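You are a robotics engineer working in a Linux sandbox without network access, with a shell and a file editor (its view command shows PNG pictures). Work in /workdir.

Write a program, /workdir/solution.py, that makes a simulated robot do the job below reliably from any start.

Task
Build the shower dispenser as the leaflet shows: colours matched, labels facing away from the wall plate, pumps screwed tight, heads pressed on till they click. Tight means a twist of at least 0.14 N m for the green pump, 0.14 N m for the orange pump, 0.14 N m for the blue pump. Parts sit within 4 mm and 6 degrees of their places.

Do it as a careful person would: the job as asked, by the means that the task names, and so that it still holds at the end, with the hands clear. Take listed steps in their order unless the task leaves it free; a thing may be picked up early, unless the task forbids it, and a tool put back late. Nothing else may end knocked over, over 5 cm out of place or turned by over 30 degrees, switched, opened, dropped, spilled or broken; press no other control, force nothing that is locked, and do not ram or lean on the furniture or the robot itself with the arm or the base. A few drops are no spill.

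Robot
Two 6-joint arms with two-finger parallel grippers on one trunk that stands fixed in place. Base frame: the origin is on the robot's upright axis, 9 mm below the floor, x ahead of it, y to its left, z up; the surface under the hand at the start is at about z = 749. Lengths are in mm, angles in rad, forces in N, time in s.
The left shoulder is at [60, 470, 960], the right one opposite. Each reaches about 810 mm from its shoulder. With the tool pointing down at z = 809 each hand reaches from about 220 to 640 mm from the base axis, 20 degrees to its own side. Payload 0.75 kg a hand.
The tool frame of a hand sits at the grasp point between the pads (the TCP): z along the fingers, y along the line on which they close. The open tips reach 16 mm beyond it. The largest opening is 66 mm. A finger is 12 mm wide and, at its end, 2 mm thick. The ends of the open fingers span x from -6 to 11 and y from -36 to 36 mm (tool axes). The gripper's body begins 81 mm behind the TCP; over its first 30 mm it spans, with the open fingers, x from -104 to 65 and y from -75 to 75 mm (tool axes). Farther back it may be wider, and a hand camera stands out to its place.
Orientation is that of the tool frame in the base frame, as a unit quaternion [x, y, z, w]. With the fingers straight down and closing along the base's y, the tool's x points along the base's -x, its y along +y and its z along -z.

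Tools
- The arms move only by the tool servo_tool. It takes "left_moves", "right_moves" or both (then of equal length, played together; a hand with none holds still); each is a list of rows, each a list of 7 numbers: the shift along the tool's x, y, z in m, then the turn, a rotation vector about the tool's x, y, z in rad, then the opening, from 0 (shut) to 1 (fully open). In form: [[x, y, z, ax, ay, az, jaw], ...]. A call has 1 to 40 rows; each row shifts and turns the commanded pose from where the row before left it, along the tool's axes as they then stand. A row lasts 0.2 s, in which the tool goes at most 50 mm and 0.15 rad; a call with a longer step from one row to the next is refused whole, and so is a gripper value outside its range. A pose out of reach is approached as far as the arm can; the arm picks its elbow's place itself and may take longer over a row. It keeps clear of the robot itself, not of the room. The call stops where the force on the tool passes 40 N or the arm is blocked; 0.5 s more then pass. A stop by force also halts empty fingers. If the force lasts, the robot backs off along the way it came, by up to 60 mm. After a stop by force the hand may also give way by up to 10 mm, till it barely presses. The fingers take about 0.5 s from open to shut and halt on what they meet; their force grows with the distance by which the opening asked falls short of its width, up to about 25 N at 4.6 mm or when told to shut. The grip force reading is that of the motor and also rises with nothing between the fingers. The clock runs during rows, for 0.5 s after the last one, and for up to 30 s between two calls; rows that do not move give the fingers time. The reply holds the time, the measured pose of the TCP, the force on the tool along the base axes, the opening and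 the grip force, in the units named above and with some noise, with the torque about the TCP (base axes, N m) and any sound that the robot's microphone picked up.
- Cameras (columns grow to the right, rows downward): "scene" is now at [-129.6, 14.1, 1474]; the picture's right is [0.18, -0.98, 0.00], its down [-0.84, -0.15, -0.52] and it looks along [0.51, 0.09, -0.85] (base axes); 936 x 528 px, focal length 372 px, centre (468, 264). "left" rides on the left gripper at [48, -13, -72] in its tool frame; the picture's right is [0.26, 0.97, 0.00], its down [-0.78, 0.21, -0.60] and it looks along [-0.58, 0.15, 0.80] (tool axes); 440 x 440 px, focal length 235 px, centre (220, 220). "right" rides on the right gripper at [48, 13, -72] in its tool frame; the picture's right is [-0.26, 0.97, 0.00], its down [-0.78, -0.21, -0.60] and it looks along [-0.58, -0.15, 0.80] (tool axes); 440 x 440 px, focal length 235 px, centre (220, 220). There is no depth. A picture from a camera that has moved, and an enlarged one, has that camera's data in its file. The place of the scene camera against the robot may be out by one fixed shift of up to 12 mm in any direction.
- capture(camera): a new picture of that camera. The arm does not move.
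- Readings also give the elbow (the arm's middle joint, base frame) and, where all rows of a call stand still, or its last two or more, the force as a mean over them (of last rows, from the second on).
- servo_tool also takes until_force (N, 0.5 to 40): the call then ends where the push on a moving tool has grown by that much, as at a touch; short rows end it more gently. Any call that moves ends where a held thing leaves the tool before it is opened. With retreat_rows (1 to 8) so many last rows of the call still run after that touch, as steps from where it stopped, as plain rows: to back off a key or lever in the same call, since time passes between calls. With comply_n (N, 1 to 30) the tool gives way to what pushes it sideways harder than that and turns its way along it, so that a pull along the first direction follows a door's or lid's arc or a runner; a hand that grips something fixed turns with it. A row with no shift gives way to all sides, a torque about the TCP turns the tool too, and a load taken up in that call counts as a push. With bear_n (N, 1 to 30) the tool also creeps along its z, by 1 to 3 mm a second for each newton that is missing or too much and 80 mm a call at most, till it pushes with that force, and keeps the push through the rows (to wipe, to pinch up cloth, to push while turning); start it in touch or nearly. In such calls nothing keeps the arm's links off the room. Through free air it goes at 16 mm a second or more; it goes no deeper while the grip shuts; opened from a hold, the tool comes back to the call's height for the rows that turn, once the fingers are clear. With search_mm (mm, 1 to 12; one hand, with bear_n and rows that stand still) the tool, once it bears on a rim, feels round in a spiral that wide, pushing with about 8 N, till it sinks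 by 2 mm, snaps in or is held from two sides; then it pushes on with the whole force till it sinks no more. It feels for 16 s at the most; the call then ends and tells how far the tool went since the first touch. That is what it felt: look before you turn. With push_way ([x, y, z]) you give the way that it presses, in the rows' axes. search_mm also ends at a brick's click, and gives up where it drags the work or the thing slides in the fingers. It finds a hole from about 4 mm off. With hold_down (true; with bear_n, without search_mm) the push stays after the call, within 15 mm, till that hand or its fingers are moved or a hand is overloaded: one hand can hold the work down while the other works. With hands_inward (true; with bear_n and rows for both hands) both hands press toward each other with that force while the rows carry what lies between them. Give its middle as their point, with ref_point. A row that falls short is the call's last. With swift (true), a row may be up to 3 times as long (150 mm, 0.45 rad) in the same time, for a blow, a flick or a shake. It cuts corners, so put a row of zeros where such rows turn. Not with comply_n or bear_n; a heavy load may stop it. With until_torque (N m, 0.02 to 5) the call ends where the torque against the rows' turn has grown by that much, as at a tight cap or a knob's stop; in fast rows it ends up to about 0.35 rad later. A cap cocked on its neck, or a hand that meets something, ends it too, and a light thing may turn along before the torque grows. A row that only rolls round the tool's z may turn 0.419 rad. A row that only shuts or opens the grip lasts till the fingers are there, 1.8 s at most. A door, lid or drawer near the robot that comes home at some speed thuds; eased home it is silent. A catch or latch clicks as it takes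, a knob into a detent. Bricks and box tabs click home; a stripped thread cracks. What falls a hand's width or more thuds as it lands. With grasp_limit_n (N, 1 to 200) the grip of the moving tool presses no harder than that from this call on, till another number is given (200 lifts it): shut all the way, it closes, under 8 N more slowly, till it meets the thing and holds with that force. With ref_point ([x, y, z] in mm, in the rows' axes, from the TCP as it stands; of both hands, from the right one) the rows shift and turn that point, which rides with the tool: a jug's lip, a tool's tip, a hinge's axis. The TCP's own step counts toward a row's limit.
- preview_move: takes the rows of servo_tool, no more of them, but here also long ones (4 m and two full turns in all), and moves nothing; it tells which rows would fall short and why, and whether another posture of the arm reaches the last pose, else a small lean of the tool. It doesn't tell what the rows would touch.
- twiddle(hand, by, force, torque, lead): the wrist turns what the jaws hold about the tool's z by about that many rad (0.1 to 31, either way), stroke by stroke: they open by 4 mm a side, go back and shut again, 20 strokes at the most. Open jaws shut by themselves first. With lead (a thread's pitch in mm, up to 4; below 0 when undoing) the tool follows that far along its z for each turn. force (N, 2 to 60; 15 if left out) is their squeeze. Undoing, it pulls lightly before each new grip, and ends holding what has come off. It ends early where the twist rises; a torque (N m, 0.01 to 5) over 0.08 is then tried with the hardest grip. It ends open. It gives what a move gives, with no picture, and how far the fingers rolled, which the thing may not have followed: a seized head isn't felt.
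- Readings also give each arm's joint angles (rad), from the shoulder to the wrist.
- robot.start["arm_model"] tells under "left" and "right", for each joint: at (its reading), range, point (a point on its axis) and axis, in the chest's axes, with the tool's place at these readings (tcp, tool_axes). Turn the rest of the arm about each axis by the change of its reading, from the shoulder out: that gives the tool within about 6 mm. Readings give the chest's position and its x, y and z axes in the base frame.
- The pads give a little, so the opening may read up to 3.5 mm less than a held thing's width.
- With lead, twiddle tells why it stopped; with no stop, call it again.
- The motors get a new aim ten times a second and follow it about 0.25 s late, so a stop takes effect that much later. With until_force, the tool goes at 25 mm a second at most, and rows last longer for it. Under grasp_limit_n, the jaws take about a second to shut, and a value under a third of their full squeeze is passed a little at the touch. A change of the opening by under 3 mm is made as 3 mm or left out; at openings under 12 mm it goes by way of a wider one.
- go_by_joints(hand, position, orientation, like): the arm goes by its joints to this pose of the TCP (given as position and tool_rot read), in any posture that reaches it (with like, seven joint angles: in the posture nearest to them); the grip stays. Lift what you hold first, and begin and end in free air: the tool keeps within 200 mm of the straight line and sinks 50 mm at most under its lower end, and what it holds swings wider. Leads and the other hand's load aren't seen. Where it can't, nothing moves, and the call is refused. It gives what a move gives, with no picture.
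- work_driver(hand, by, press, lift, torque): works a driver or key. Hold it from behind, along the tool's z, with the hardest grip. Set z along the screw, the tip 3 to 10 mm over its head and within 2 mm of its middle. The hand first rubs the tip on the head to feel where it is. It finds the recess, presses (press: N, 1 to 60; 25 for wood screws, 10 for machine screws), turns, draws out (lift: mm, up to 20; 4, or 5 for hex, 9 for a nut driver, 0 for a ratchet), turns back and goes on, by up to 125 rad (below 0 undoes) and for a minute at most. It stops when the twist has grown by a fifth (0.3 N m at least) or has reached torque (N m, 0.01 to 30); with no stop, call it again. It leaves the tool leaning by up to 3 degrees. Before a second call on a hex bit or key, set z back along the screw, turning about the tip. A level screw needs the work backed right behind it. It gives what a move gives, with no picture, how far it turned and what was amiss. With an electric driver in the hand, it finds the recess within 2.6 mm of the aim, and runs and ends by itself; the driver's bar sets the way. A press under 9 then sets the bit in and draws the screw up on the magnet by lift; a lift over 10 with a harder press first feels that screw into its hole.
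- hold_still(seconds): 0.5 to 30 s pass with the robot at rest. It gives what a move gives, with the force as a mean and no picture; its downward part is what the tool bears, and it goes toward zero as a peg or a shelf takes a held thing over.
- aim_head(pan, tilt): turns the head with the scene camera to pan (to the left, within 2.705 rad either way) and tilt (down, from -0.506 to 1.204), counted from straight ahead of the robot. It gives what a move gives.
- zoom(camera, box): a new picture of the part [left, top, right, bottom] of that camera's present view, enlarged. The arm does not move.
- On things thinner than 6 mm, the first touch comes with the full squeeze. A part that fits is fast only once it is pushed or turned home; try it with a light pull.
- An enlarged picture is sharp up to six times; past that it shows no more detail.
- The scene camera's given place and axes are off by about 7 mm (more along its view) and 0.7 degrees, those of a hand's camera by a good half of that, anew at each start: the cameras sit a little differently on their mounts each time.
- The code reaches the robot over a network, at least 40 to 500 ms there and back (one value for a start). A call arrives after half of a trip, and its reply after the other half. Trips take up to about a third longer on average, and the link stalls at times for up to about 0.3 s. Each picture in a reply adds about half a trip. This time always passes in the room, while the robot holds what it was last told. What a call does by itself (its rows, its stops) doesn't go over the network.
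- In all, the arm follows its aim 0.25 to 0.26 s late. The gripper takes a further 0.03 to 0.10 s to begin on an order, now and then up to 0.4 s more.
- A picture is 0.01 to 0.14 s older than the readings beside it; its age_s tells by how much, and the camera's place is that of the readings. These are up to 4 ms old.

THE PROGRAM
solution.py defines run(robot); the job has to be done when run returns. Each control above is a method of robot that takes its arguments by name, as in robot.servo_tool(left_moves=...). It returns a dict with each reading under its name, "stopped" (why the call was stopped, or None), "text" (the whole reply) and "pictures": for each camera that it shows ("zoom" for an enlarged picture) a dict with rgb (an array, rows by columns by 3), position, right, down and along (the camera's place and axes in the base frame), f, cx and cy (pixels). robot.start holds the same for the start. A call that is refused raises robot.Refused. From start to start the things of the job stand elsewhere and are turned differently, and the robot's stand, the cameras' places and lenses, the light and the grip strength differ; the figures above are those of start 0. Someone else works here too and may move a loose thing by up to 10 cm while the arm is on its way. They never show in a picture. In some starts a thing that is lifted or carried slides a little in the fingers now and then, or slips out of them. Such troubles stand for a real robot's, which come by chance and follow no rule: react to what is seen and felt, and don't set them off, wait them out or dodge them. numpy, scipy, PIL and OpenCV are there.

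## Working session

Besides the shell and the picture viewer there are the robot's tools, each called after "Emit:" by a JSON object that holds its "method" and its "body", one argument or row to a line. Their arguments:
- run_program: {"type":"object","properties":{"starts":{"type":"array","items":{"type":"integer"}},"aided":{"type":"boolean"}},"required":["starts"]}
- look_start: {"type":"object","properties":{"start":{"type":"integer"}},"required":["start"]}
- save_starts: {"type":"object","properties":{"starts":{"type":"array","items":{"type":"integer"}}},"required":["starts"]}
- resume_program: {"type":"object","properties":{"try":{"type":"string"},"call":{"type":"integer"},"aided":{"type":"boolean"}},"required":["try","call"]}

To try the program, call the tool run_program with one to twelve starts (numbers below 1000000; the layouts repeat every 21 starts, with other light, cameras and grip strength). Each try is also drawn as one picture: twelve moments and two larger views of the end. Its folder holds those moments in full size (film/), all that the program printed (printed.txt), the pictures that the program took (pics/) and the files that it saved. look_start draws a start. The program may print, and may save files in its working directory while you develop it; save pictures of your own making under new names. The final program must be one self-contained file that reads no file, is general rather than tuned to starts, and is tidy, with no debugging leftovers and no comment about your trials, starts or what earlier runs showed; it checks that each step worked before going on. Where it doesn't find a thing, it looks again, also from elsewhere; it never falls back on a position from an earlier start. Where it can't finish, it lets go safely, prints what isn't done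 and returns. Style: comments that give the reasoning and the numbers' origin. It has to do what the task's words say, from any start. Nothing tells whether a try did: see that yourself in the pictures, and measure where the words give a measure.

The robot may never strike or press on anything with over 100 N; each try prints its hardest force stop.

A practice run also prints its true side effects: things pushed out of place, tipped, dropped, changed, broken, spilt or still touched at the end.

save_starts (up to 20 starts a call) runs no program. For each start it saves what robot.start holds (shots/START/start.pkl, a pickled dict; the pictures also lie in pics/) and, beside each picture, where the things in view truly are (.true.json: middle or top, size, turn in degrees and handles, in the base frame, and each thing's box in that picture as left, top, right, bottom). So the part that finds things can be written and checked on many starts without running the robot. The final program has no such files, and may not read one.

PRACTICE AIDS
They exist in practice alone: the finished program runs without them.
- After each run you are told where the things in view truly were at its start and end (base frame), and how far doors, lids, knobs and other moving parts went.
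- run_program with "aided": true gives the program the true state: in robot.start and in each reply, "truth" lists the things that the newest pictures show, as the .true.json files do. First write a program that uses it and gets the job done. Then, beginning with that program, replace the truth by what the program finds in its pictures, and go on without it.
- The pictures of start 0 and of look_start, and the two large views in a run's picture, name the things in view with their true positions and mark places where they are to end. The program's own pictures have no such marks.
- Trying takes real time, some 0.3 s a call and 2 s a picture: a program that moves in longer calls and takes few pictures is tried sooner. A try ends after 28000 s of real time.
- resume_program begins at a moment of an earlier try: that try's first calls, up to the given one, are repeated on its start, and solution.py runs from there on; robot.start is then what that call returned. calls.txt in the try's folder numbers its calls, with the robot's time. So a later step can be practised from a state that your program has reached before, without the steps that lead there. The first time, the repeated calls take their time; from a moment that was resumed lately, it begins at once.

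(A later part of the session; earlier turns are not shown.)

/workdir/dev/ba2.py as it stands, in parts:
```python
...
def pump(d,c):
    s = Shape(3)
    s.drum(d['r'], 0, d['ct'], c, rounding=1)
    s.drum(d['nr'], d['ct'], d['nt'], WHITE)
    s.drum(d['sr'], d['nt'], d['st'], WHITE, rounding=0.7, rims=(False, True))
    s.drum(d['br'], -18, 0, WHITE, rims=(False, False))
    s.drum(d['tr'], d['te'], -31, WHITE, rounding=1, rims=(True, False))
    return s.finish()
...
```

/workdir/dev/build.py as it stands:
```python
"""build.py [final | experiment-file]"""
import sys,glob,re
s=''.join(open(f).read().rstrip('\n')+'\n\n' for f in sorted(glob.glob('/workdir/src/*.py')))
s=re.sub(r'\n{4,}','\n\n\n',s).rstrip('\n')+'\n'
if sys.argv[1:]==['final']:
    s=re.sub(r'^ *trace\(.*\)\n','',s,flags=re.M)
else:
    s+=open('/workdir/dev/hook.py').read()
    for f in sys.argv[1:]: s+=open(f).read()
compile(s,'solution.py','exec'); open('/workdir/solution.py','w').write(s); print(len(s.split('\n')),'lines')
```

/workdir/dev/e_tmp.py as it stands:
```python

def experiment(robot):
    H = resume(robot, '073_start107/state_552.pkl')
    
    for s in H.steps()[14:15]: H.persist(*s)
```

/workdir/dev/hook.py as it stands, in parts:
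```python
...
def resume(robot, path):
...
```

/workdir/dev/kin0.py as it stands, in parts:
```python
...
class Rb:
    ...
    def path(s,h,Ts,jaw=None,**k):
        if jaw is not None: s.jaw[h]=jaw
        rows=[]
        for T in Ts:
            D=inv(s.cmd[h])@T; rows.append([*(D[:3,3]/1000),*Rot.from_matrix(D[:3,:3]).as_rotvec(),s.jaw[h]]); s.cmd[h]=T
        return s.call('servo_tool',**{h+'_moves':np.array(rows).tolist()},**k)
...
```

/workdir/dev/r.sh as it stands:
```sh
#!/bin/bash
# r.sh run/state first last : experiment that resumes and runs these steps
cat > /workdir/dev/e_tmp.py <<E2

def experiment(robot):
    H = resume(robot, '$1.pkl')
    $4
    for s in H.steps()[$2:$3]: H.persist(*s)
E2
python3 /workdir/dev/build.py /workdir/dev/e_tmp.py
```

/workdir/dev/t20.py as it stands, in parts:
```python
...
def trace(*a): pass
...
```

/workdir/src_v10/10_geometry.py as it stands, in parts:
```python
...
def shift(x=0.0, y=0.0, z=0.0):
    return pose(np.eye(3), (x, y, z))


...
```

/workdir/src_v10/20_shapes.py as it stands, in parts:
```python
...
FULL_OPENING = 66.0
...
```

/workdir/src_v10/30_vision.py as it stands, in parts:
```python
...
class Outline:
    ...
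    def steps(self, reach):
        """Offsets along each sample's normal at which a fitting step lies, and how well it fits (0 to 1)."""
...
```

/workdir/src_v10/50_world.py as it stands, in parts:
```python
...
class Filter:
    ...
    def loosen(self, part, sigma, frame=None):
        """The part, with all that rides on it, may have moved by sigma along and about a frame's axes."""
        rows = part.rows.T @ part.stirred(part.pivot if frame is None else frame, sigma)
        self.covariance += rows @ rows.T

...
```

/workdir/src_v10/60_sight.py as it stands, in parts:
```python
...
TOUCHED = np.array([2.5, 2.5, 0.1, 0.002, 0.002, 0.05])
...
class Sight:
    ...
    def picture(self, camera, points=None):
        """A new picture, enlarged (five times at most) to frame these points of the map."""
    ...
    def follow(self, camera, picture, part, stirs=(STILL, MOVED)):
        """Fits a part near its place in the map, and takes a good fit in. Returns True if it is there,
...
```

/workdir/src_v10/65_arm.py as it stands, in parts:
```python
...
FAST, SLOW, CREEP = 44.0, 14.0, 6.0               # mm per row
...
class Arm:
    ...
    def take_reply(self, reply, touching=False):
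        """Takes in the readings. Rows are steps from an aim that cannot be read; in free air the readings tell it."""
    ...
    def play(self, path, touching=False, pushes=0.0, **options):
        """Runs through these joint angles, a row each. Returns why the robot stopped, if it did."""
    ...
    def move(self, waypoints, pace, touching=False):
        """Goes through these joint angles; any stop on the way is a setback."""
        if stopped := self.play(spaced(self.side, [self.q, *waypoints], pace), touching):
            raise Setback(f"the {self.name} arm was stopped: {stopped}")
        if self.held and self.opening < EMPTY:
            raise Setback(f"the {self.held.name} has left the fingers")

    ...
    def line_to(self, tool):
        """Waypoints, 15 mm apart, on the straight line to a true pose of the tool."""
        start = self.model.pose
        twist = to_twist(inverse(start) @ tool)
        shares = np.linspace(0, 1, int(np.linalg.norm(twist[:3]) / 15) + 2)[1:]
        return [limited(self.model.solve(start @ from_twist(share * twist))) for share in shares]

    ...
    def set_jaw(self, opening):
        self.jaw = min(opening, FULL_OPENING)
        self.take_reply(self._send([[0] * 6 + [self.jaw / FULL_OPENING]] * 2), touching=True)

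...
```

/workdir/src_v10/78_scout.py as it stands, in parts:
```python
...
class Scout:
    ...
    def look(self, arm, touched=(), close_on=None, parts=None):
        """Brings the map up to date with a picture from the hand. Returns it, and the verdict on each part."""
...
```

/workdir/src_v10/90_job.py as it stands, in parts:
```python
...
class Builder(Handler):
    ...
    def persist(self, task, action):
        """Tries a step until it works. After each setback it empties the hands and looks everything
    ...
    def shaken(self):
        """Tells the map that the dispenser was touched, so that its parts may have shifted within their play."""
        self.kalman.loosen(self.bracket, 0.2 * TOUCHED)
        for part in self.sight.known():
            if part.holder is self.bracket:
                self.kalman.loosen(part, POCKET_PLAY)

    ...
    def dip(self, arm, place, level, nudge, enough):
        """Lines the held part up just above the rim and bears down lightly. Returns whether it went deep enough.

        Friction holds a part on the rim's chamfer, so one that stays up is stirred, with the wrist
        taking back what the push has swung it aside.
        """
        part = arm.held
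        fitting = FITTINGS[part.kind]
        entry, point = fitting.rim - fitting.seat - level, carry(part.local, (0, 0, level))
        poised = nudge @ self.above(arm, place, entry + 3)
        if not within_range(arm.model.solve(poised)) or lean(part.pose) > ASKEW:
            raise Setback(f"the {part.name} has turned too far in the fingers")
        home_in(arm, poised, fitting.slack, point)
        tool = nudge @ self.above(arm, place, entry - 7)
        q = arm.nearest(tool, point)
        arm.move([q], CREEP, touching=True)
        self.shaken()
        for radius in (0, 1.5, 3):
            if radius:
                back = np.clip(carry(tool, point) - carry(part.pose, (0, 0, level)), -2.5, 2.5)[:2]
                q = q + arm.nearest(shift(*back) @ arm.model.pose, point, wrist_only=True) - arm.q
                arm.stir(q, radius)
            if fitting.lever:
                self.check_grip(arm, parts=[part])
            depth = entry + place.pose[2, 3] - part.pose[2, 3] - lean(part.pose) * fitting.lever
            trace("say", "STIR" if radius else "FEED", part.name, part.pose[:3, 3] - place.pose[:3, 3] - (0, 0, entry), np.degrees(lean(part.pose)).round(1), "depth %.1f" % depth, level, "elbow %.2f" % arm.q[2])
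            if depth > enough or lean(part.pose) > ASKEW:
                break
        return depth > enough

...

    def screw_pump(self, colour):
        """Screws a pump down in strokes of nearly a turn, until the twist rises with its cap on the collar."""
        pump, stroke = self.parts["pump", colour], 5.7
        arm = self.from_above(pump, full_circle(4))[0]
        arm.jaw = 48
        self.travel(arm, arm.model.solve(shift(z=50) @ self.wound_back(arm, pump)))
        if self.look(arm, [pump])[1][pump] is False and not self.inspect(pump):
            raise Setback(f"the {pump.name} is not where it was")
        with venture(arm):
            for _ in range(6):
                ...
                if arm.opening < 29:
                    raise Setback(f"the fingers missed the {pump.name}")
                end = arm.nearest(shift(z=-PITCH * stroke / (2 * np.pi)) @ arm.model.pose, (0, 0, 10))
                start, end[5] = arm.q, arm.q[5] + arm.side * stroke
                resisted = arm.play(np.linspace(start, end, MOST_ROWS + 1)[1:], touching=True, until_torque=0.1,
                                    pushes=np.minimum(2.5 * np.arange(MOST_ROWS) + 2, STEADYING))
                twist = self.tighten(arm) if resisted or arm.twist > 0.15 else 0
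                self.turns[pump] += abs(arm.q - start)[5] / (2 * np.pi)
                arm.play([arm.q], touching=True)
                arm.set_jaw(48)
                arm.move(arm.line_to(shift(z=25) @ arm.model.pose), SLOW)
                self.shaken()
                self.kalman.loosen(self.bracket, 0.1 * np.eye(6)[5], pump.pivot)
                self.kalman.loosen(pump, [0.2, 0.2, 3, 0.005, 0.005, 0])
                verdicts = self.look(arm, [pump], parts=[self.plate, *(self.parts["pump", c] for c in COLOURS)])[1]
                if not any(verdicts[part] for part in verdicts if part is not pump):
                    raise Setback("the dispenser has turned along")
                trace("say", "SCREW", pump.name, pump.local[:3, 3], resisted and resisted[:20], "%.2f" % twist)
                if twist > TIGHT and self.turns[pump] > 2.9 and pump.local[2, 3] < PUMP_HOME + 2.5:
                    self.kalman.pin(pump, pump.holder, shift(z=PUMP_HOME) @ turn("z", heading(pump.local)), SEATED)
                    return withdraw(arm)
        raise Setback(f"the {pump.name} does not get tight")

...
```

```bash
cd /workdir && python3 - <<'E'
import sys; sys.path.insert(0,'dev'); from sub import sub
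sub('src/90_job.py','''                arm.play([arm.q], touching=True)
                arm.set_jaw(48)
                arm.move(arm.line_to(shift(z=25) @ arm.model.pose), SLOW)
                self.shaken()
                self.kalman.loosen(self.bracket, 0.1 * np.eye(6)[5], pump.pivot)
                self.kalman.loosen(pump, [0.2, 0.2, 3, 0.005, 0.005, 0])
''','''                self.shaken()
                self.kalman.loosen(self.bracket, 0.1 * np.eye(6)[5], pump.pivot)
                self.kalman.loosen(pump, [0.2, 0.2, 3, 0.005, 0.005, 0])
                self.leave_cap(arm, pump)
''')
sub('src/90_job.py','''    def screw_pump(self, colour):
''','''    def leave_cap(self, arm, pump):
        """Lets go of a pump and rises off it. The cap can cling to a finger, which would lift the bottles out
        of their pockets, so the jaws first open wide, and do so anew until it is seen to stay behind."""
        arm.play([arm.q], touching=True)
        for again in range(4):
            if again:
                arm.set_jaw(36)
            arm.set_jaw(FULL_OPENING)
            if self.sight.follow(arm.camera, self.sight.picture(arm.camera), pump, [TOUCHED]):
                break
        trace("say", "LEAVE", again, trace("look", self, arm, {}))
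        arm.jaw = 48
        arm.move(arm.line_to(shift(z=25) @ arm.model.pose), SLOW)

    def screw_pump(self, colour):
''')
E
grep -n "^TOUCHED\|^STILL\|^MOVED\|^GRIPPED" src/*.py; sed -n 209,250p src/60_sight.py
```

```text
src/60_sight.py:11:STILL = np.array([0.15, 0.15, 0.03, 3e-4, 3e-4, 0.001])
src/60_sight.py:12:TOUCHED = np.array([2.5, 2.5, 0.1, 0.002, 0.002, 0.05])
src/60_sight.py:13:MOVED = np.array([10, 10, 0.3, 0.005, 0.005, 0.2])
src/60_sight.py:14:GRIPPED = np.array([1.5, 0.3, 1.5, 0.004, 0.05, 0.015])
        built_in = any(other.holder is part for other in self.known()) or part.footing is not part and stirs[0] is STILL
        if part.kind in ("plate", "bracket") and not built_in:
            self._slide_by_pitch(picture, part, fit)
        return True

    def _slide_by_pitch(self, picture, part, fit):
        """Holes and pockets repeat, so a part that was shoved by their pitch still fits fairly well where it was.
        The map slides it along if that explains more outline than chance would (0.3 of it), by most of an end's 54 mm."""
        def merit(x):
            slid = Fit(picture, part.shape, fit.pose @ shift(x), np.diag(0.4 * TOUCHED) ** 2, fit.others)
            return slid.seen * (slid.quality - 0.3) - 40 * (x != 0)

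        self.kalman.reframe(part, shift(max(STATION.values(), key=merit)))

    def _patches(self, camera, picture, part):
        """Boxes round the patches of the part's material, over the table, that no known thing explains."""
        mask = cv2.morphologyEx((picture.label == part.material).astype(np.uint8), cv2.MORPH_OPEN,
                                np.ones((3, 3), np.uint8))[::2, ::2].copy()
        v, u = np.nonzero(mask)
        rays = picture.rays(2.0 * np.c_[u, v])
        inside = np.maximum(*(self.inside_rim(self.on_plane(camera, rays, h)) for h in (0, part.anchor[2]))) > -40
        mask[v[~inside], u[~inside]] = 0
        v, u, rays = v[inside], u[inside], rays[inside]
        material = cast_scene(self._others(camera.pose, part), rays)[1]
        explained = np.zeros_like(mask)
        explained[v, u] = np.isin(material, (part.material, BLACK)) if part.material in COLOURS else material != TABLE
        mask[cv2.dilate(explained, np.ones((5, 5), np.uint8)) > 0] = 0
        mask = cv2.morphologyEx(mask, cv2.MORPH_CLOSE, np.ones((5, 5), np.uint8))
        _, _, stats, middles = cv2.connectedComponentsWithStats(mask)
        distance = np.linalg.norm(self.on_plane(camera, picture.rays(2 * middles)) - camera.pose[:3, 3], axis=1)
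        area = stats[:, cv2.CC_STAT_AREA] * (2 * distance / picture.focal) ** 2
        # A patch under a tenth of the part's usual area is too little to tell what it is.
        least = 40 if part.kind in ("collar", "pump", "head") else 500
        order = [k for k in np.argsort(-area) if k > 0 and area[k] > least][:8]
        return [(2.0 * stats[k, :2], 2.0 * (stats[k, :2] + stats[k, 2:4])) for k in order]

    def clues(self, camera, picture, part):
        """The places on the table at which the part's material shows unexplained."""
        middles = np.reshape([(low + high) / 2 for low, high in self._patches(camera, picture, part)], (-1, 2))
        return self.on_plane(camera, picture.rays(middles), 12)

    def _guesses(self, camera, picture, part, rests):
```

```bash
cd /workdir && cat > dev/e24.py <<'E'

def experiment(robot):
    H = resume(robot, '076_start129/state_526.pkl')
    arm = [a for a in H.arms if a.name == 'left'][0]
    arm.jaw = 0
    arm.take_reply(robot.hold_still(seconds=0.5), touching=True); arm.aim = arm.q
    pump = H.parts['pump', 2]; pump.local[2, 3] = 130; H.turns[pump] = 3.3
    H.shaken(); H.kalman.loosen(H.bracket, 0.1 * np.eye(6)[5], pump.pivot); H.kalman.loosen(pump, [0.2, 0.2, 3, 0.005, 0.005, 0])
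    H.leave_cap(arm, pump)
    H.look(arm, [pump])
    for s in H.steps()[15:]: H.persist(*s)
E
python3 dev/build.py dev/e24.py
```

```text
2868 lines
```

Emit:
{"method": "resume_program", "body": {
  "try": "076_start129",
  "call": 579
}}

```text
start 129: the program ran to its end; ended at 1370 s after 238 calls; force stops 0; side effects: none; picture: runs/078_start129/film.png
truly, at the start (base frame, mm): dispenser bracket middle [416.0, 90.0, 776.0], turned -82.0 degrees; shampoo bottle middle [302.0, 292.0, 814.0], turned -64.0 degrees; green collar middle [220.0, 137.0, 746.0], turned 170.0 degrees; conditioner bottle middle [327.0, 478.0, 814.0], turned 151.0 degrees; orange collar middle [211.0, 297.0, 746.0], turned -116.0 degrees; body wash bottle middle [562.0, 160.0, 814.0], turned 51.0 degrees; blue collar middle [489.0, 379.0, 746.0], turned 140.0 degrees; neck plate middle [298.0, -2.0, 749.0], turned -104.0 degrees; green pump middle [462.0, -454.0, 753.0], turned 178.0 degrees; green pump head middle [375.0, -193.0, 750.0], turned -145.0 degrees; orange pump middle [242.0, -93.0, 753.0], turned 77.0 degrees; orange pump head middle [627.0, -61.0, 750.0], turned 90.0 degrees; blue pump middle [290.0, -104.0, 762.0], turned -151.0 degrees; blue pump head middle [399.0, -306.0, 750.0], turned -169.0 degrees
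truly, at the end (base frame, mm): dispenser bracket middle [377.0, 124.0, 776.0], turned 60.0 degrees; shampoo bottle middle [340.0, 58.0, 818.0], turned 60.0 degrees; green collar middle [341.0, 58.0, 869.0], turned 57.0 degrees; conditioner bottle middle [378.0, 123.0, 818.0], turned 59.0 degrees; orange collar middle [379.0, 124.0, 869.0], turned 29.0 degrees; body wash bottle middle [416.0, 189.0, 818.0], turned 60.0 degrees; blue collar middle [416.0, 189.0, 869.0], turned 98.0 degrees; neck plate middle [378.0, 123.0, 856.0], turned 60.0 degrees; green pump middle [340.0, 58.0, 838.0], turned -44.0 degrees; green pump head middle [350.0, 52.0, 914.0], turned 59.0 degrees; orange pump middle [378.0, 123.0, 838.0], turned 1.0 degrees; orange pump head middle [388.0, 117.0, 914.0], turned 61.0 degrees; blue pump middle [416.0, 189.0, 838.0], turned 63.0 degrees; blue pump head middle [426.0, 184.0, 914.0], turned 61.0 degrees; dispenser leaflet middle [763.0, 144.0, 874.0], turned -84.0 degrees
```

```bash
cd /workdir && grep -B1 -E "LEAVE|SCREW" runs/078_start129/trace.txt | cut -c1-150; dev/r.sh 076_start128/state_240 4 6
```

```text
530   967   look l opu:0.75
530   967   LEAVE 0 None
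--
542   996   look l bpu:0.71!12
542   996   LEAVE 0 None
--
544   997   look l pl:0.78 opu:0.69 bpu:0.74 bpu:0.74
544   997   SCREW blue pump [ -1.6  -0.7 135.7] None 0.00
--
553  1028   look l bpu:0.73
553  1028   LEAVE 0 None
--
555  1030   look l pl:0.71 opu:0.63 bpu:0.77 bpu:0.77
555  1030   SCREW blue pump [ -1.8  -0.7 133.1] None 0.00
--
564  1056   look l bpu:0.73
564  1056   LEAVE 0 None
--
566  1057   look l pl:0.76 opu:0.60 bpu:0.77 bpu:0.77
566  1057   SCREW blue pump [ -1.8  -0.7 130.1] None 0.00
--
584  1088   look l bpu:0.70
584  1088   LEAVE 0 None
--
586  1090   look l pl:0.71 opu:0.69 bpu:0.74 bpu:0.75
586  1090   SCREW blue pump [ -1.9  -0.7 129. ] stopped in row 16 (l 0.27
2862 lines
```

Emit:
{"method": "resume_program", "body": {
  "try": "076_start128",
  "call": 240
}}

```text
start 128: the program ran to its end; ended at 600 s after 87 calls; force stops 0; side effects: none; picture: runs/079_start128/film.png
truly, at the start (base frame, mm): dispenser bracket middle [583.0, 32.0, 772.0], turned -101.0 degrees; shampoo bottle middle [419.0, 307.0, 809.0], turned -10.0 degrees; green collar middle [247.0, 452.0, 741.0], turned 160.0 degrees; conditioner bottle middle [541.0, 396.0, 809.0], turned 35.0 degrees; orange collar middle [322.0, 119.0, 741.0], turned 164.0 degrees; body wash bottle middle [585.0, 225.0, 809.0], turned 30.0 degrees; blue collar middle [481.0, 104.0, 741.0], turned -23.0 degrees; neck plate middle [449.0, -84.0, 745.0], turned -108.0 degrees; green pump middle [395.0, -123.0, 756.0], turned 79.0 degrees; green pump head middle [424.0, 230.0, 746.0], turned 155.0 degrees; orange pump middle [398.0, -247.0, 749.0], turned 16.0 degrees; orange pump head middle [604.0, -178.0, 746.0], turned -12.0 degrees; blue pump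 middle [592.0, -312.0, 749.0], turned 97.0 degrees; blue pump head middle [402.0, -356.0, 746.0], turned 12.0 degrees
truly, at the end (base frame, mm): dispenser bracket middle [317.0, 118.0, 772.0], turned -90.0 degrees; shampoo bottle middle [315.0, 193.0, 813.0], turned -90.0 degrees; green collar middle [247.0, 452.0, 741.0], turned 160.0 degrees; conditioner bottle middle [316.0, 118.0, 813.0], turned -90.0 degrees; orange collar middle [506.0, 215.0, 741.0], turned -47.0 degrees; body wash bottle middle [315.0, 44.0, 813.0], turned -90.0 degrees; blue collar middle [481.0, 104.0, 741.0], turned -23.0 degrees; neck plate middle [403.0, 359.0, 745.0], turned -151.0 degrees; green pump middle [341.0, -402.0, 748.0], turned 20.0 degrees; green pump head middle [424.0, 230.0, 746.0], turned 155.0 degrees; orange pump middle [399.0, -251.0, 748.0], turned -51.0 degrees; orange pump head middle [644.0, -363.0, 746.0], turned -88.0 degrees; blue pump middle [596.0, -312.0, 748.0], turned 30.0 degrees; blue pump head middle [402.0, -356.0, 746.0], turned 12.0 degrees
```

```bash
cd /workdir && sed -i 's/        trace("say", "LEAVE", again, trace("look", self, arm, {}))/        trace("say", "LEAVE", again)/' src/90_job.py && python3 dev/build.py
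```

```text
2857 lines
```

Emit:
{"method": "run_program", "body": {
  "starts": [137,138,139,140,141,142,143,144,145,147]
}}

```text
start 137: the program ran to its end; ended at 1581 s after 791 calls; force stops 0; side effects: none; picture: runs/080_start137/film.png
truly, at the start (base frame, mm): dispenser bracket middle [462.0, 2.0, 769.0], turned 166.0 degrees; shampoo bottle middle [575.0, 156.0, 806.0], turned 62.0 degrees; green collar middle [450.0, 404.0, 738.0], turned -26.0 degrees; conditioner bottle middle [620.0, 275.0, 806.0], turned -9.0 degrees; orange collar middle [450.0, 280.0, 738.0], turned -116.0 degrees; body wash bottle middle [397.0, 189.0, 806.0], turned -67.0 degrees; blue collar middle [342.0, 282.0, 738.0], turned -44.0 degrees; neck plate middle [276.0, 30.0, 742.0], turned -96.0 degrees; green pump middle [553.0, -484.0, 745.0], turned -141.0 degrees; green pump head middle [418.0, -479.0, 743.0], turned 164.0 degrees; orange pump middle [391.0, -222.0, 745.0], turned 139.0 degrees; orange pump head middle [444.0, -230.0, 743.0], turned -86.0 degrees; blue pump middle [358.0, -229.0, 745.0], turned 118.0 degrees; blue pump head middle [566.0, -134.0, 743.0], turned 18.0 degrees
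truly, at the end (base frame, mm): dispenser bracket middle [302.0, 105.0, 769.0], turned -91.0 degrees; shampoo bottle middle [301.0, 181.0, 810.0], turned -91.0 degrees; green collar middle [301.0, 180.0, 861.0], turned 90.0 degrees; conditioner bottle middle [300.0, 105.0, 810.0], turned -91.0 degrees; orange collar middle [300.0, 104.0, 861.0], turned -34.0 degrees; body wash bottle middle [299.0, 30.0, 810.0], turned -90.0 degrees; blue collar middle [299.0, 30.0, 861.0], turned -57.0 degrees; neck plate middle [300.0, 104.0, 849.0], turned 89.0 degrees; green pump middle [301.0, 181.0, 831.0], turned -158.0 degrees; green pump head middle [289.0, 182.0, 907.0], turned -93.0 degrees; orange pump middle [300.0, 105.0, 831.0], turned 164.0 degrees; orange pump head middle [289.0, 105.0, 906.0], turned -91.0 degrees; blue pump middle [299.0, 30.0, 831.0], turned -24.0 degrees; blue pump head middle [287.0, 30.0, 906.0], turned -90.0 degrees
Trying to press the blue head on: the blue head has moved
The dispenser is built.

start 138: the program ran to its end; ended at 1497 s after 897 calls; force stops 0; side effects: none; picture: runs/080_start138/film.png
truly, at the start (base frame, mm): dispenser bracket middle [394.0, -108.0, 768.0], turned 67.0 degrees; shampoo bottle middle [391.0, 265.0, 806.0], turned -160.0 degrees; green collar middle [272.0, -9.0, 738.0], turned -71.0 degrees; conditioner bottle middle [517.0, 200.0, 806.0], turned 155.0 degrees; orange collar middle [601.0, 355.0, 738.0], turned -54.0 degrees; body wash bottle middle [431.0, 358.0, 806.0], turned 133.0 degrees; blue collar middle [632.0, 267.0, 738.0], turned 5.0 degrees; neck plate middle [555.0, -110.0, 741.0], turned 82.0 degrees; green pump middle [516.0, -198.0, 752.0], turned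 169.0 degrees; green pump head middle [574.0, -412.0, 742.0], turned 117.0 degrees; orange pump middle [316.0, -469.0, 745.0], turned 144.0 degrees; orange pump head middle [284.0, -128.0, 742.0], turned -87.0 degrees; blue pump middle [271.0, -178.0, 745.0], turned -179.0 degrees; blue pump head middle [264.0, -217.0, 741.0], turned 139.0 degrees
truly, at the end (base frame, mm): dispenser bracket middle [373.0, 156.0, 768.0], turned 90.0 degrees; shampoo bottle middle [375.0, 80.0, 810.0], turned 88.0 degrees; green collar middle [374.0, 80.0, 861.0], turned -51.0 degrees; conditioner bottle middle [376.0, 155.0, 810.0], turned 90.0 degrees; orange collar middle [375.0, 155.0, 861.0], turned 37.0 degrees; body wash bottle middle [376.0, 230.0, 810.0], turned 88.0 degrees; blue collar middle [375.0, 230.0, 861.0], turned -158.0 degrees; neck plate middle [375.0, 155.0, 848.0], turned 90.0 degrees; green pump middle [375.0, 80.0, 830.0], turned -67.0 degrees; green pump head middle [387.0, 80.0, 906.0], turned 90.0 degrees; orange pump middle [376.0, 155.0, 830.0], turned -162.0 degrees; orange pump head middle [387.0, 155.0, 906.0], turned 89.0 degrees; blue pump middle [376.0, 230.0, 830.0], turned 159.0 degrees; blue pump head middle [387.0, 230.0, 906.0], turned 89.0 degrees
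Trying to stand the bracket within reach: the fingers missed the bracket
The dispenser is built.

start 139: the program ran to its end; ended at 1489 s after 730 calls; force stops 0; side effects: none; picture: runs/080_start139/film.png
truly, at the start (base frame, mm): dispenser bracket middle [552.0, -339.0, 777.0], turned -96.0 degrees; shampoo bottle middle [597.0, -40.0, 814.0], turned 37.0 degrees; green collar middle [481.0, -92.0, 746.0], turned -70.0 degrees; conditioner bottle middle [371.0, 232.0, 814.0], turned 115.0 degrees; orange collar middle [614.0, 55.0, 746.0], turned -22.0 degrees; body wash bottle middle [699.0, 185.0, 814.0], turned -17.0 degrees; blue collar middle [522.0, 362.0, 746.0], turned 71.0 degrees; neck plate middle [388.0, -39.0, 750.0], turned -95.0 degrees; green pump middle [303.0, -410.0, 753.0], turned -66.0 degrees; green pump head middle [265.0, -400.0, 751.0], turned -152.0 degrees; orange pump middle [383.0, -256.0, 754.0], turned -68.0 degrees; orange pump head middle [651.0, -455.0, 751.0], turned -126.0 degrees; blue pump middle [280.0, -309.0, 753.0], turned 19.0 degrees; blue pump head middle [278.0, -246.0, 751.0], turned 157.0 degrees
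truly, at the end (base frame, mm): dispenser bracket middle [356.0, -121.0, 777.0], turned 120.0 degrees; shampoo bottle middle [396.0, -184.0, 818.0], turned 120.0 degrees; green collar middle [395.0, -183.0, 869.0], turned -5.0 degrees; conditioner bottle middle [357.0, -120.0, 818.0], turned 120.0 degrees; orange collar middle [357.0, -119.0, 869.0], turned -65.0 degrees; body wash bottle middle [320.0, -55.0, 818.0], turned 119.0 degrees; blue collar middle [320.0, -56.0, 869.0], turned 87.0 degrees; neck plate middle [357.0, -119.0, 857.0], turned -59.0 degrees; green pump middle [396.0, -184.0, 839.0], turned -57.0 degrees; green pump head middle [406.0, -178.0, 914.0], turned 120.0 degrees; orange pump middle [357.0, -120.0, 839.0], turned -174.0 degrees; orange pump head middle [367.0, -114.0, 914.0], turned 120.0 degrees; blue pump middle [320.0, -55.0, 839.0], turned 34.0 degrees; blue pump head middle [330.0, -49.0, 914.0], turned 121.0 degrees
The dispenser is built.

start 140: the program ran to its end; ended at 1775 s after 888 calls; force stops 0; side effects: none; picture: runs/080_start140/film.png
truly, at the start (base frame, mm): dispenser bracket middle [549.0, -133.0, 768.0], turned -80.0 degrees; shampoo bottle middle [712.0, 101.0, 805.0], turned -23.0 degrees; green collar middle [534.0, 96.0, 737.0], turned -74.0 degrees; conditioner bottle middle [599.0, 262.0, 805.0], turned -12.0 degrees; orange collar middle [421.0, 27.0, 737.0], turned -21.0 degrees; body wash bottle middle [632.0, -78.0, 805.0], turned -135.0 degrees; blue collar middle [306.0, 160.0, 737.0], turned -61.0 degrees; neck plate middle [396.0, -140.0, 741.0], turned -78.0 degrees; green pump middle [672.0, -182.0, 745.0], turned -83.0 degrees; green pump head middle [588.0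, -318.0, 742.0], turned -153.0 degrees; orange pump middle [382.0, -196.0, 766.0], turned -144.0 degrees; orange pump head middle [479.0, -391.0, 742.0], turned 14.0 degrees; blue pump middle [479.0, -189.0, 756.0], turned 15.0 degrees; blue pump head middle [436.0, -293.0, 742.0], turned 49.0 degrees
truly, at the end (base frame, mm): dispenser bracket middle [436.0, -161.0, 768.0], turned 135.0 degrees; shampoo bottle middle [491.0, -213.0, 809.0], turned 134.0 degrees; green collar middle [491.0, -212.0, 860.0], turned -159.0 degrees; conditioner bottle middle [437.0, -160.0, 809.0], turned 135.0 degrees; orange collar middle [438.0, -160.0, 860.0], turned -18.0 degrees; body wash bottle middle [385.0, -106.0, 809.0], turned 135.0 degrees; blue collar middle [386.0, -106.0, 860.0], turned 26.0 degrees; neck plate middle [439.0, -160.0, 848.0], turned 135.0 degrees; green pump middle [491.0, -213.0, 830.0], turned -69.0 degrees; green pump head middle [499.0, -205.0, 906.0], turned 134.0 degrees; orange pump middle [437.0, -160.0, 830.0], turned 154.0 degrees; orange pump head middle [445.0, -151.0, 906.0], turned 135.0 degrees; blue pump middle [385.0, -106.0, 830.0], turned -169.0 degrees; blue pump head middle [393.0, -98.0, 906.0], turned 136.0 degrees
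Trying to stand the bracket within reach: no grasp takes the bracket to its place
The dispenser is built.

start 141: the program ran to its end; ended at 1914 s after 994 calls; force stops 0; side effects: none; picture: runs/080_start141/film.png
truly, at the start (base frame, mm): dispenser bracket middle [482.0, 63.0, 780.0], turned 85.0 degrees; shampoo bottle middle [377.0, 192.0, 818.0], turned -12.0 degrees; green collar middle [586.0, 175.0, 750.0], turned 76.0 degrees; conditioner bottle middle [517.0, 290.0, 818.0], turned -49.0 degrees; orange collar middle [597.0, 45.0, 750.0], turned 45.0 degrees; body wash bottle middle [413.0, 374.0, 818.0], turned 135.0 degrees; blue collar middle [601.0, 284.0, 750.0], turned -140.0 degrees; neck plate middle [343.0, 21.0, 753.0], turned 66.0 degrees; green pump middle [382.0, -494.0, 757.0], turned 171.0 degrees; green pump head middle [461.0, -231.0, 754.0], turned 14.0 degrees; orange pump middle [458.0, -454.0, 757.0], turned -128.0 degrees; orange pump head middle [647.0, -458.0, 754.0], turned 100.0 degrees; blue pump middle [460.0, -266.0, 757.0], turned -148.0 degrees; blue pump head middle [696.0, -339.0, 754.0], turned 13.0 degrees
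truly, at the end (base frame, mm): dispenser bracket middle [341.0, 121.0, 780.0], turned 85.0 degrees; shampoo bottle middle [336.0, 45.0, 822.0], turned 84.0 degrees; green collar middle [336.0, 45.0, 873.0], turned 46.0 degrees; conditioner bottle middle [342.0, 121.0, 822.0], turned 84.0 degrees; orange collar middle [343.0, 121.0, 873.0], turned 97.0 degrees; body wash bottle middle [349.0, 195.0, 822.0], turned 85.0 degrees; blue collar middle [349.0, 195.0, 873.0], turned 80.0 degrees; neck plate middle [343.0, 120.0, 860.0], turned 85.0 degrees; green pump middle [336.0, 45.0, 843.0], turned -93.0 degrees; green pump head middle [348.0, 44.0, 918.0], turned 85.0 degrees; orange pump middle [342.0, 121.0, 842.0], turned -133.0 degrees; orange pump head middle [354.0, 120.0, 918.0], turned 85.0 degrees; blue pump middle [349.0, 195.0, 843.0], turned 63.0 degrees; blue pump head middle [361.0, 194.0, 918.0], turned 85.0 degrees
Trying to get at the parts: the right arm was stopped: stopped in row 1 (right hand): the held thing left the tool; the commanded pose is now the measured one
Trying to get at the parts: the green bottle is not where it was
Trying to get at the parts: the green bottle is not where it was
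Trying to put the green bottle in: the label of the green bottle faces the wall plate
The dispenser is built.

start 142: the program ran to its end; ended at 1503 s after 901 calls; force stops 0; side effects: none; picture: runs/080_start142/film.png
truly, at the start (base frame, mm): dispenser bracket middle [576.0, -26.0, 770.0], turned -91.0 degrees; shampoo bottle middle [625.0, 304.0, 808.0], turned 147.0 degrees; green collar middle [312.0, 368.0, 740.0], turned -86.0 degrees; conditioner bottle middle [432.0, 460.0, 808.0], turned 134.0 degrees; orange collar middle [555.0, 367.0, 740.0], turned 93.0 degrees; body wash bottle middle [315.0, 505.0, 808.0], turned 156.0 degrees; blue collar middle [312.0, 286.0, 740.0], turned -70.0 degrees; neck plate middle [457.0, 182.0, 743.0], turned -28.0 degrees; green pump middle [675.0, -310.0, 747.0], turned 44.0 degrees; green pump head middle [599.0, -396.0, 744.0], turned -103.0 degrees; orange pump middle [360.0, -89.0, 747.0], turned 129.0 degrees; orange pump head middle [491.0, -91.0, 744.0], turned 0.0 degrees; blue pump middle [681.0, -378.0, 747.0], turned -53.0 degrees; blue pump head middle [412.0, -72.0, 744.0], turned 179.0 degrees
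truly, at the end (base frame, mm): dispenser bracket middle [436.0, -318.0, 770.0], turned 105.0 degrees; shampoo bottle middle [457.0, -390.0, 812.0], turned 104.0 degrees; green collar middle [456.0, -390.0, 863.0], turned 102.0 degrees; conditioner bottle middle [438.0, -317.0, 812.0], turned 105.0 degrees; orange collar middle [438.0, -317.0, 863.0], turned 18.0 degrees; body wash bottle middle [419.0, -245.0, 812.0], turned 104.0 degrees; blue collar middle [420.0, -245.0, 863.0], turned 99.0 degrees; neck plate middle [438.0, -318.0, 850.0], turned 104.0 degrees; green pump middle [457.0, -390.0, 832.0], turned -88.0 degrees; green pump head middle [468.0, -387.0, 908.0], turned 105.0 degrees; orange pump middle [438.0, -317.0, 832.0], turned -161.0 degrees; orange pump head middle [449.0, -314.0, 908.0], turned 104.0 degrees; blue pump middle [419.0, -245.0, 832.0], turned 67.0 degrees; blue pump head middle [431.0, -242.0, 908.0], turned 105.0 degrees
Trying to put the neck plate on: the plate has left the fingers
Trying to put the neck plate on: the plate has left the fingers
The dispenser is built.

start 143: the program ran to its end; ended at 1358 s after 823 calls; force stops 0; side effects: none; picture: runs/080_start143/film.png
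truly, at the start (base frame, mm): dispenser bracket middle [486.0, -95.0, 768.0], turned -103.0 degrees; shampoo bottle middle [513.0, 324.0, 805.0], turned 175.0 degrees; green collar middle [382.0, 284.0, 737.0], turned 150.0 degrees; conditioner bottle middle [620.0, 340.0, 805.0], turned 162.0 degrees; orange collar middle [391.0, 197.0, 737.0], turned -19.0 degrees; body wash bottle middle [688.0, 168.0, 805.0], turned 159.0 degrees; blue collar middle [507.0, 213.0, 737.0], turned 87.0 degrees; neck plate middle [400.0, -10.0, 741.0], turned 92.0 degrees; green pump middle [261.0, -298.0, 744.0], turned 174.0 degrees; green pump head middle [532.0, -208.0, 742.0], turned 86.0 degrees; orange pump middle [581.0, -24.0, 745.0], turned 59.0 degrees; orange pump head middle [272.0, -470.0, 742.0], turned 44.0 degrees; blue pump middle [267.0, -156.0, 744.0], turned 172.0 degrees; blue pump head middle [583.0, -238.0, 742.0], turned -3.0 degrees; dispenser leaflet middle [785.0, -165.0, 865.0], turned -103.0 degrees
truly, at the end (base frame, mm): dispenser bracket middle [386.0, -202.0, 768.0], turned 75.0 degrees; shampoo bottle middle [367.0, -273.0, 809.0], turned 75.0 degrees; green collar middle [367.0, -273.0, 860.0], turned 151.0 degrees; conditioner bottle middle [387.0, -201.0, 809.0], turned 75.0 degrees; orange collar middle [388.0, -201.0, 860.0], turned 74.0 degrees; body wash bottle middle [408.0, -129.0, 809.0], turned 73.0 degrees; blue collar middle [407.0, -129.0, 860.0], turned 154.0 degrees; neck plate middle [387.0, -201.0, 848.0], turned -106.0 degrees; green pump middle [367.0, -273.0, 830.0], turned -55.0 degrees; green pump head middle [379.0, -276.0, 906.0], turned 76.0 degrees; orange pump middle [387.0, -201.0, 830.0], turned 143.0 degrees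; orange pump head middle [398.0, -204.0, 905.0], turned 75.0 degrees; blue pump middle [408.0, -129.0, 830.0], turned 81.0 degrees; blue pump head middle [419.0, -132.0, 905.0], turned 74.0 degrees
The dispenser is built.

start 144: the program ran to its end; ended at 1340 s after 793 calls; force stops 0; side effects: none; picture: runs/080_start144/film.png
truly, at the start (base frame, mm): dispenser bracket middle [423.0, -58.0, 776.0], turned -107.0 degrees; shampoo bottle middle [329.0, 83.0, 813.0], turned -73.0 degrees; green collar middle [595.0, -18.0, 745.0], turned -96.0 degrees; conditioner bottle middle [628.0, 296.0, 813.0], turned 107.0 degrees; orange collar middle [591.0, 62.0, 745.0], turned 20.0 degrees; body wash bottle middle [433.0, 145.0, 813.0], turned 163.0 degrees; blue collar middle [526.0, 143.0, 745.0], turned -122.0 degrees; neck plate middle [307.0, -107.0, 749.0], turned -96.0 degrees; green pump middle [458.0, -574.0, 752.0], turned 141.0 degrees; green pump head middle [354.0, -275.0, 750.0], turned 78.0 degrees; orange pump middle [475.0, -119.0, 753.0], turned -131.0 degrees; orange pump head middle [287.0, -273.0, 750.0], turned 95.0 degrees; blue pump middle [499.0, -200.0, 753.0], turned 17.0 degrees; blue pump head middle [481.0, -387.0, 750.0], turned -112.0 degrees
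truly, at the end (base frame, mm): dispenser bracket middle [436.0, 271.0, 776.0], turned -16.0 degrees; shampoo bottle middle [363.0, 290.0, 817.0], turned -16.0 degrees; green collar middle [362.0, 291.0, 868.0], turned -9.0 degrees; conditioner bottle middle [435.0, 269.0, 817.0], turned -16.0 degrees; orange collar middle [435.0, 270.0, 868.0], turned -14.0 degrees; body wash bottle middle [507.0, 248.0, 817.0], turned -18.0 degrees; blue collar middle [507.0, 248.0, 868.0], turned 164.0 degrees; neck plate middle [434.0, 270.0, 856.0], turned -16.0 degrees; green pump middle [363.0, 290.0, 838.0], turned 76.0 degrees; green pump head middle [360.0, 279.0, 913.0], turned -15.0 degrees; orange pump middle [435.0, 269.0, 838.0], turned 99.0 degrees; orange pump head middle [432.0, 258.0, 913.0], turned -15.0 degrees; blue pump middle [507.0, 248.0, 838.0], turned 81.0 degrees; blue pump head middle [504.0, 237.0, 913.0], turned -16.0 degrees
The dispenser is built.

start 145: the program ran to its end; ended at 1665 s after 926 calls; force stops 0; side effects: none; picture: runs/080_start145/film.png
truly, at the start (base frame, mm): dispenser bracket middle [432.0, -99.0, 777.0], turned 69.0 degrees; shampoo bottle middle [647.0, -60.0, 815.0], turned -80.0 degrees; green collar middle [617.0, 122.0, 747.0], turned 127.0 degrees; conditioner bottle middle [525.0, 181.0, 815.0], turned 13.0 degrees; orange collar middle [516.0, 101.0, 747.0], turned 140.0 degrees; body wash bottle middle [610.0, -183.0, 815.0], turned 162.0 degrees; blue collar middle [461.0, 446.0, 747.0], turned -161.0 degrees; neck plate middle [336.0, 113.0, 750.0], turned 75.0 degrees; green pump middle [278.0, -92.0, 754.0], turned 74.0 degrees; green pump head middle [607.0, -290.0, 751.0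], turned -41.0 degrees; orange pump middle [280.0, -200.0, 755.0], turned -121.0 degrees; orange pump head middle [261.0, -370.0, 751.0], turned 17.0 degrees; blue pump middle [379.0, -308.0, 755.0], turned -127.0 degrees; blue pump head middle [507.0, -344.0, 751.0], turned -44.0 degrees
truly, at the end (base frame, mm): dispenser bracket middle [360.0, 120.0, 777.0], turned 73.0 degrees; shampoo bottle middle [340.0, 47.0, 819.0], turned 73.0 degrees; green collar middle [341.0, 48.0, 870.0], turned 74.0 degrees; conditioner bottle middle [361.0, 121.0, 819.0], turned 73.0 degrees; orange collar middle [362.0, 121.0, 870.0], turned -158.0 degrees; body wash bottle middle [383.0, 192.0, 819.0], turned 73.0 degrees; blue collar middle [383.0, 192.0, 870.0], turned 54.0 degrees; neck plate middle [362.0, 120.0, 857.0], turned -106.0 degrees; green pump middle [340.0, 47.0, 840.0], turned -33.0 degrees; green pump head middle [351.0, 44.0, 915.0], turned 73.0 degrees; orange pump middle [361.0, 121.0, 840.0], turned 63.0 degrees; orange pump head middle [373.0, 117.0, 915.0], turned 74.0 degrees; blue pump middle [383.0, 192.0, 840.0], turned 89.0 degrees; blue pump head middle [394.0, 189.0, 915.0], turned 73.0 degrees
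The dispenser is built.

start 147: the program ran to its end; ended at 1322 s after 844 calls; force stops 0; side effects: none; picture: runs/080_start147/film.png
truly, at the start (base frame, mm): dispenser bracket middle [467.0, 45.0, 778.0], turned -80.0 degrees; shampoo bottle middle [637.0, 193.0, 815.0], turned 9.0 degrees; green collar middle [504.0, 285.0, 747.0], turned -119.0 degrees; conditioner bottle middle [523.0, 372.0, 815.0], turned 148.0 degrees; orange collar middle [550.0, 521.0, 747.0], turned 156.0 degrees; body wash bottle middle [620.0, 100.0, 815.0], turned -71.0 degrees; blue collar middle [622.0, 287.0, 747.0], turned -38.0 degrees; neck plate middle [323.0, 163.0, 751.0], turned -93.0 degrees; green pump middle [266.0, -256.0, 754.0], turned -169.0 degrees; green pump head middle [370.0, -319.0, 752.0], turned -121.0 degrees; orange pump middle [364.0, -23.0, 755.0], turned -8.0 degrees; orange pump head middle [326.0, -242.0, 752.0], turned 128.0 degrees; blue pump middle [478.0, -169.0, 754.0], turned 177.0 degrees; blue pump head middle [306.0, -92.0, 752.0], turned 150.0 degrees
truly, at the end (base frame, mm): dispenser bracket middle [407.0, 192.0, 778.0], turned 149.0 degrees; shampoo bottle middle [472.0, 155.0, 819.0], turned 149.0 degrees; green collar middle [472.0, 155.0, 870.0], turned -150.0 degrees; conditioner bottle middle [408.0, 194.0, 819.0], turned 149.0 degrees; orange collar middle [407.0, 194.0, 870.0], turned -142.0 degrees; body wash bottle middle [343.0, 233.0, 819.0], turned 148.0 degrees; blue collar middle [344.0, 233.0, 870.0], turned 171.0 degrees; neck plate middle [408.0, 193.0, 858.0], turned -31.0 degrees; green pump middle [472.0, 155.0, 840.0], turned -66.0 degrees; green pump head middle [478.0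, 165.0, 915.0], turned 150.0 degrees; orange pump middle [408.0, 194.0, 840.0], turned 138.0 degrees; orange pump head middle [414.0, 204.0, 915.0], turned 149.0 degrees; blue pump middle [343.0, 233.0, 840.0], turned 24.0 degrees; blue pump head middle [349.0, 243.0, 915.0], turned 151.0 degrees
Trying to press the green head on: the green head has moved
The dispenser is built.
```

```bash
cd /workdir && cat runs/080_*/trace.txt | grep LEAVE | awk '{print $4}' | sort | uniq -c; df -h . | tail -1
```

```text
    121 0
/dev/vda        252G   27G   56G  33% /
```

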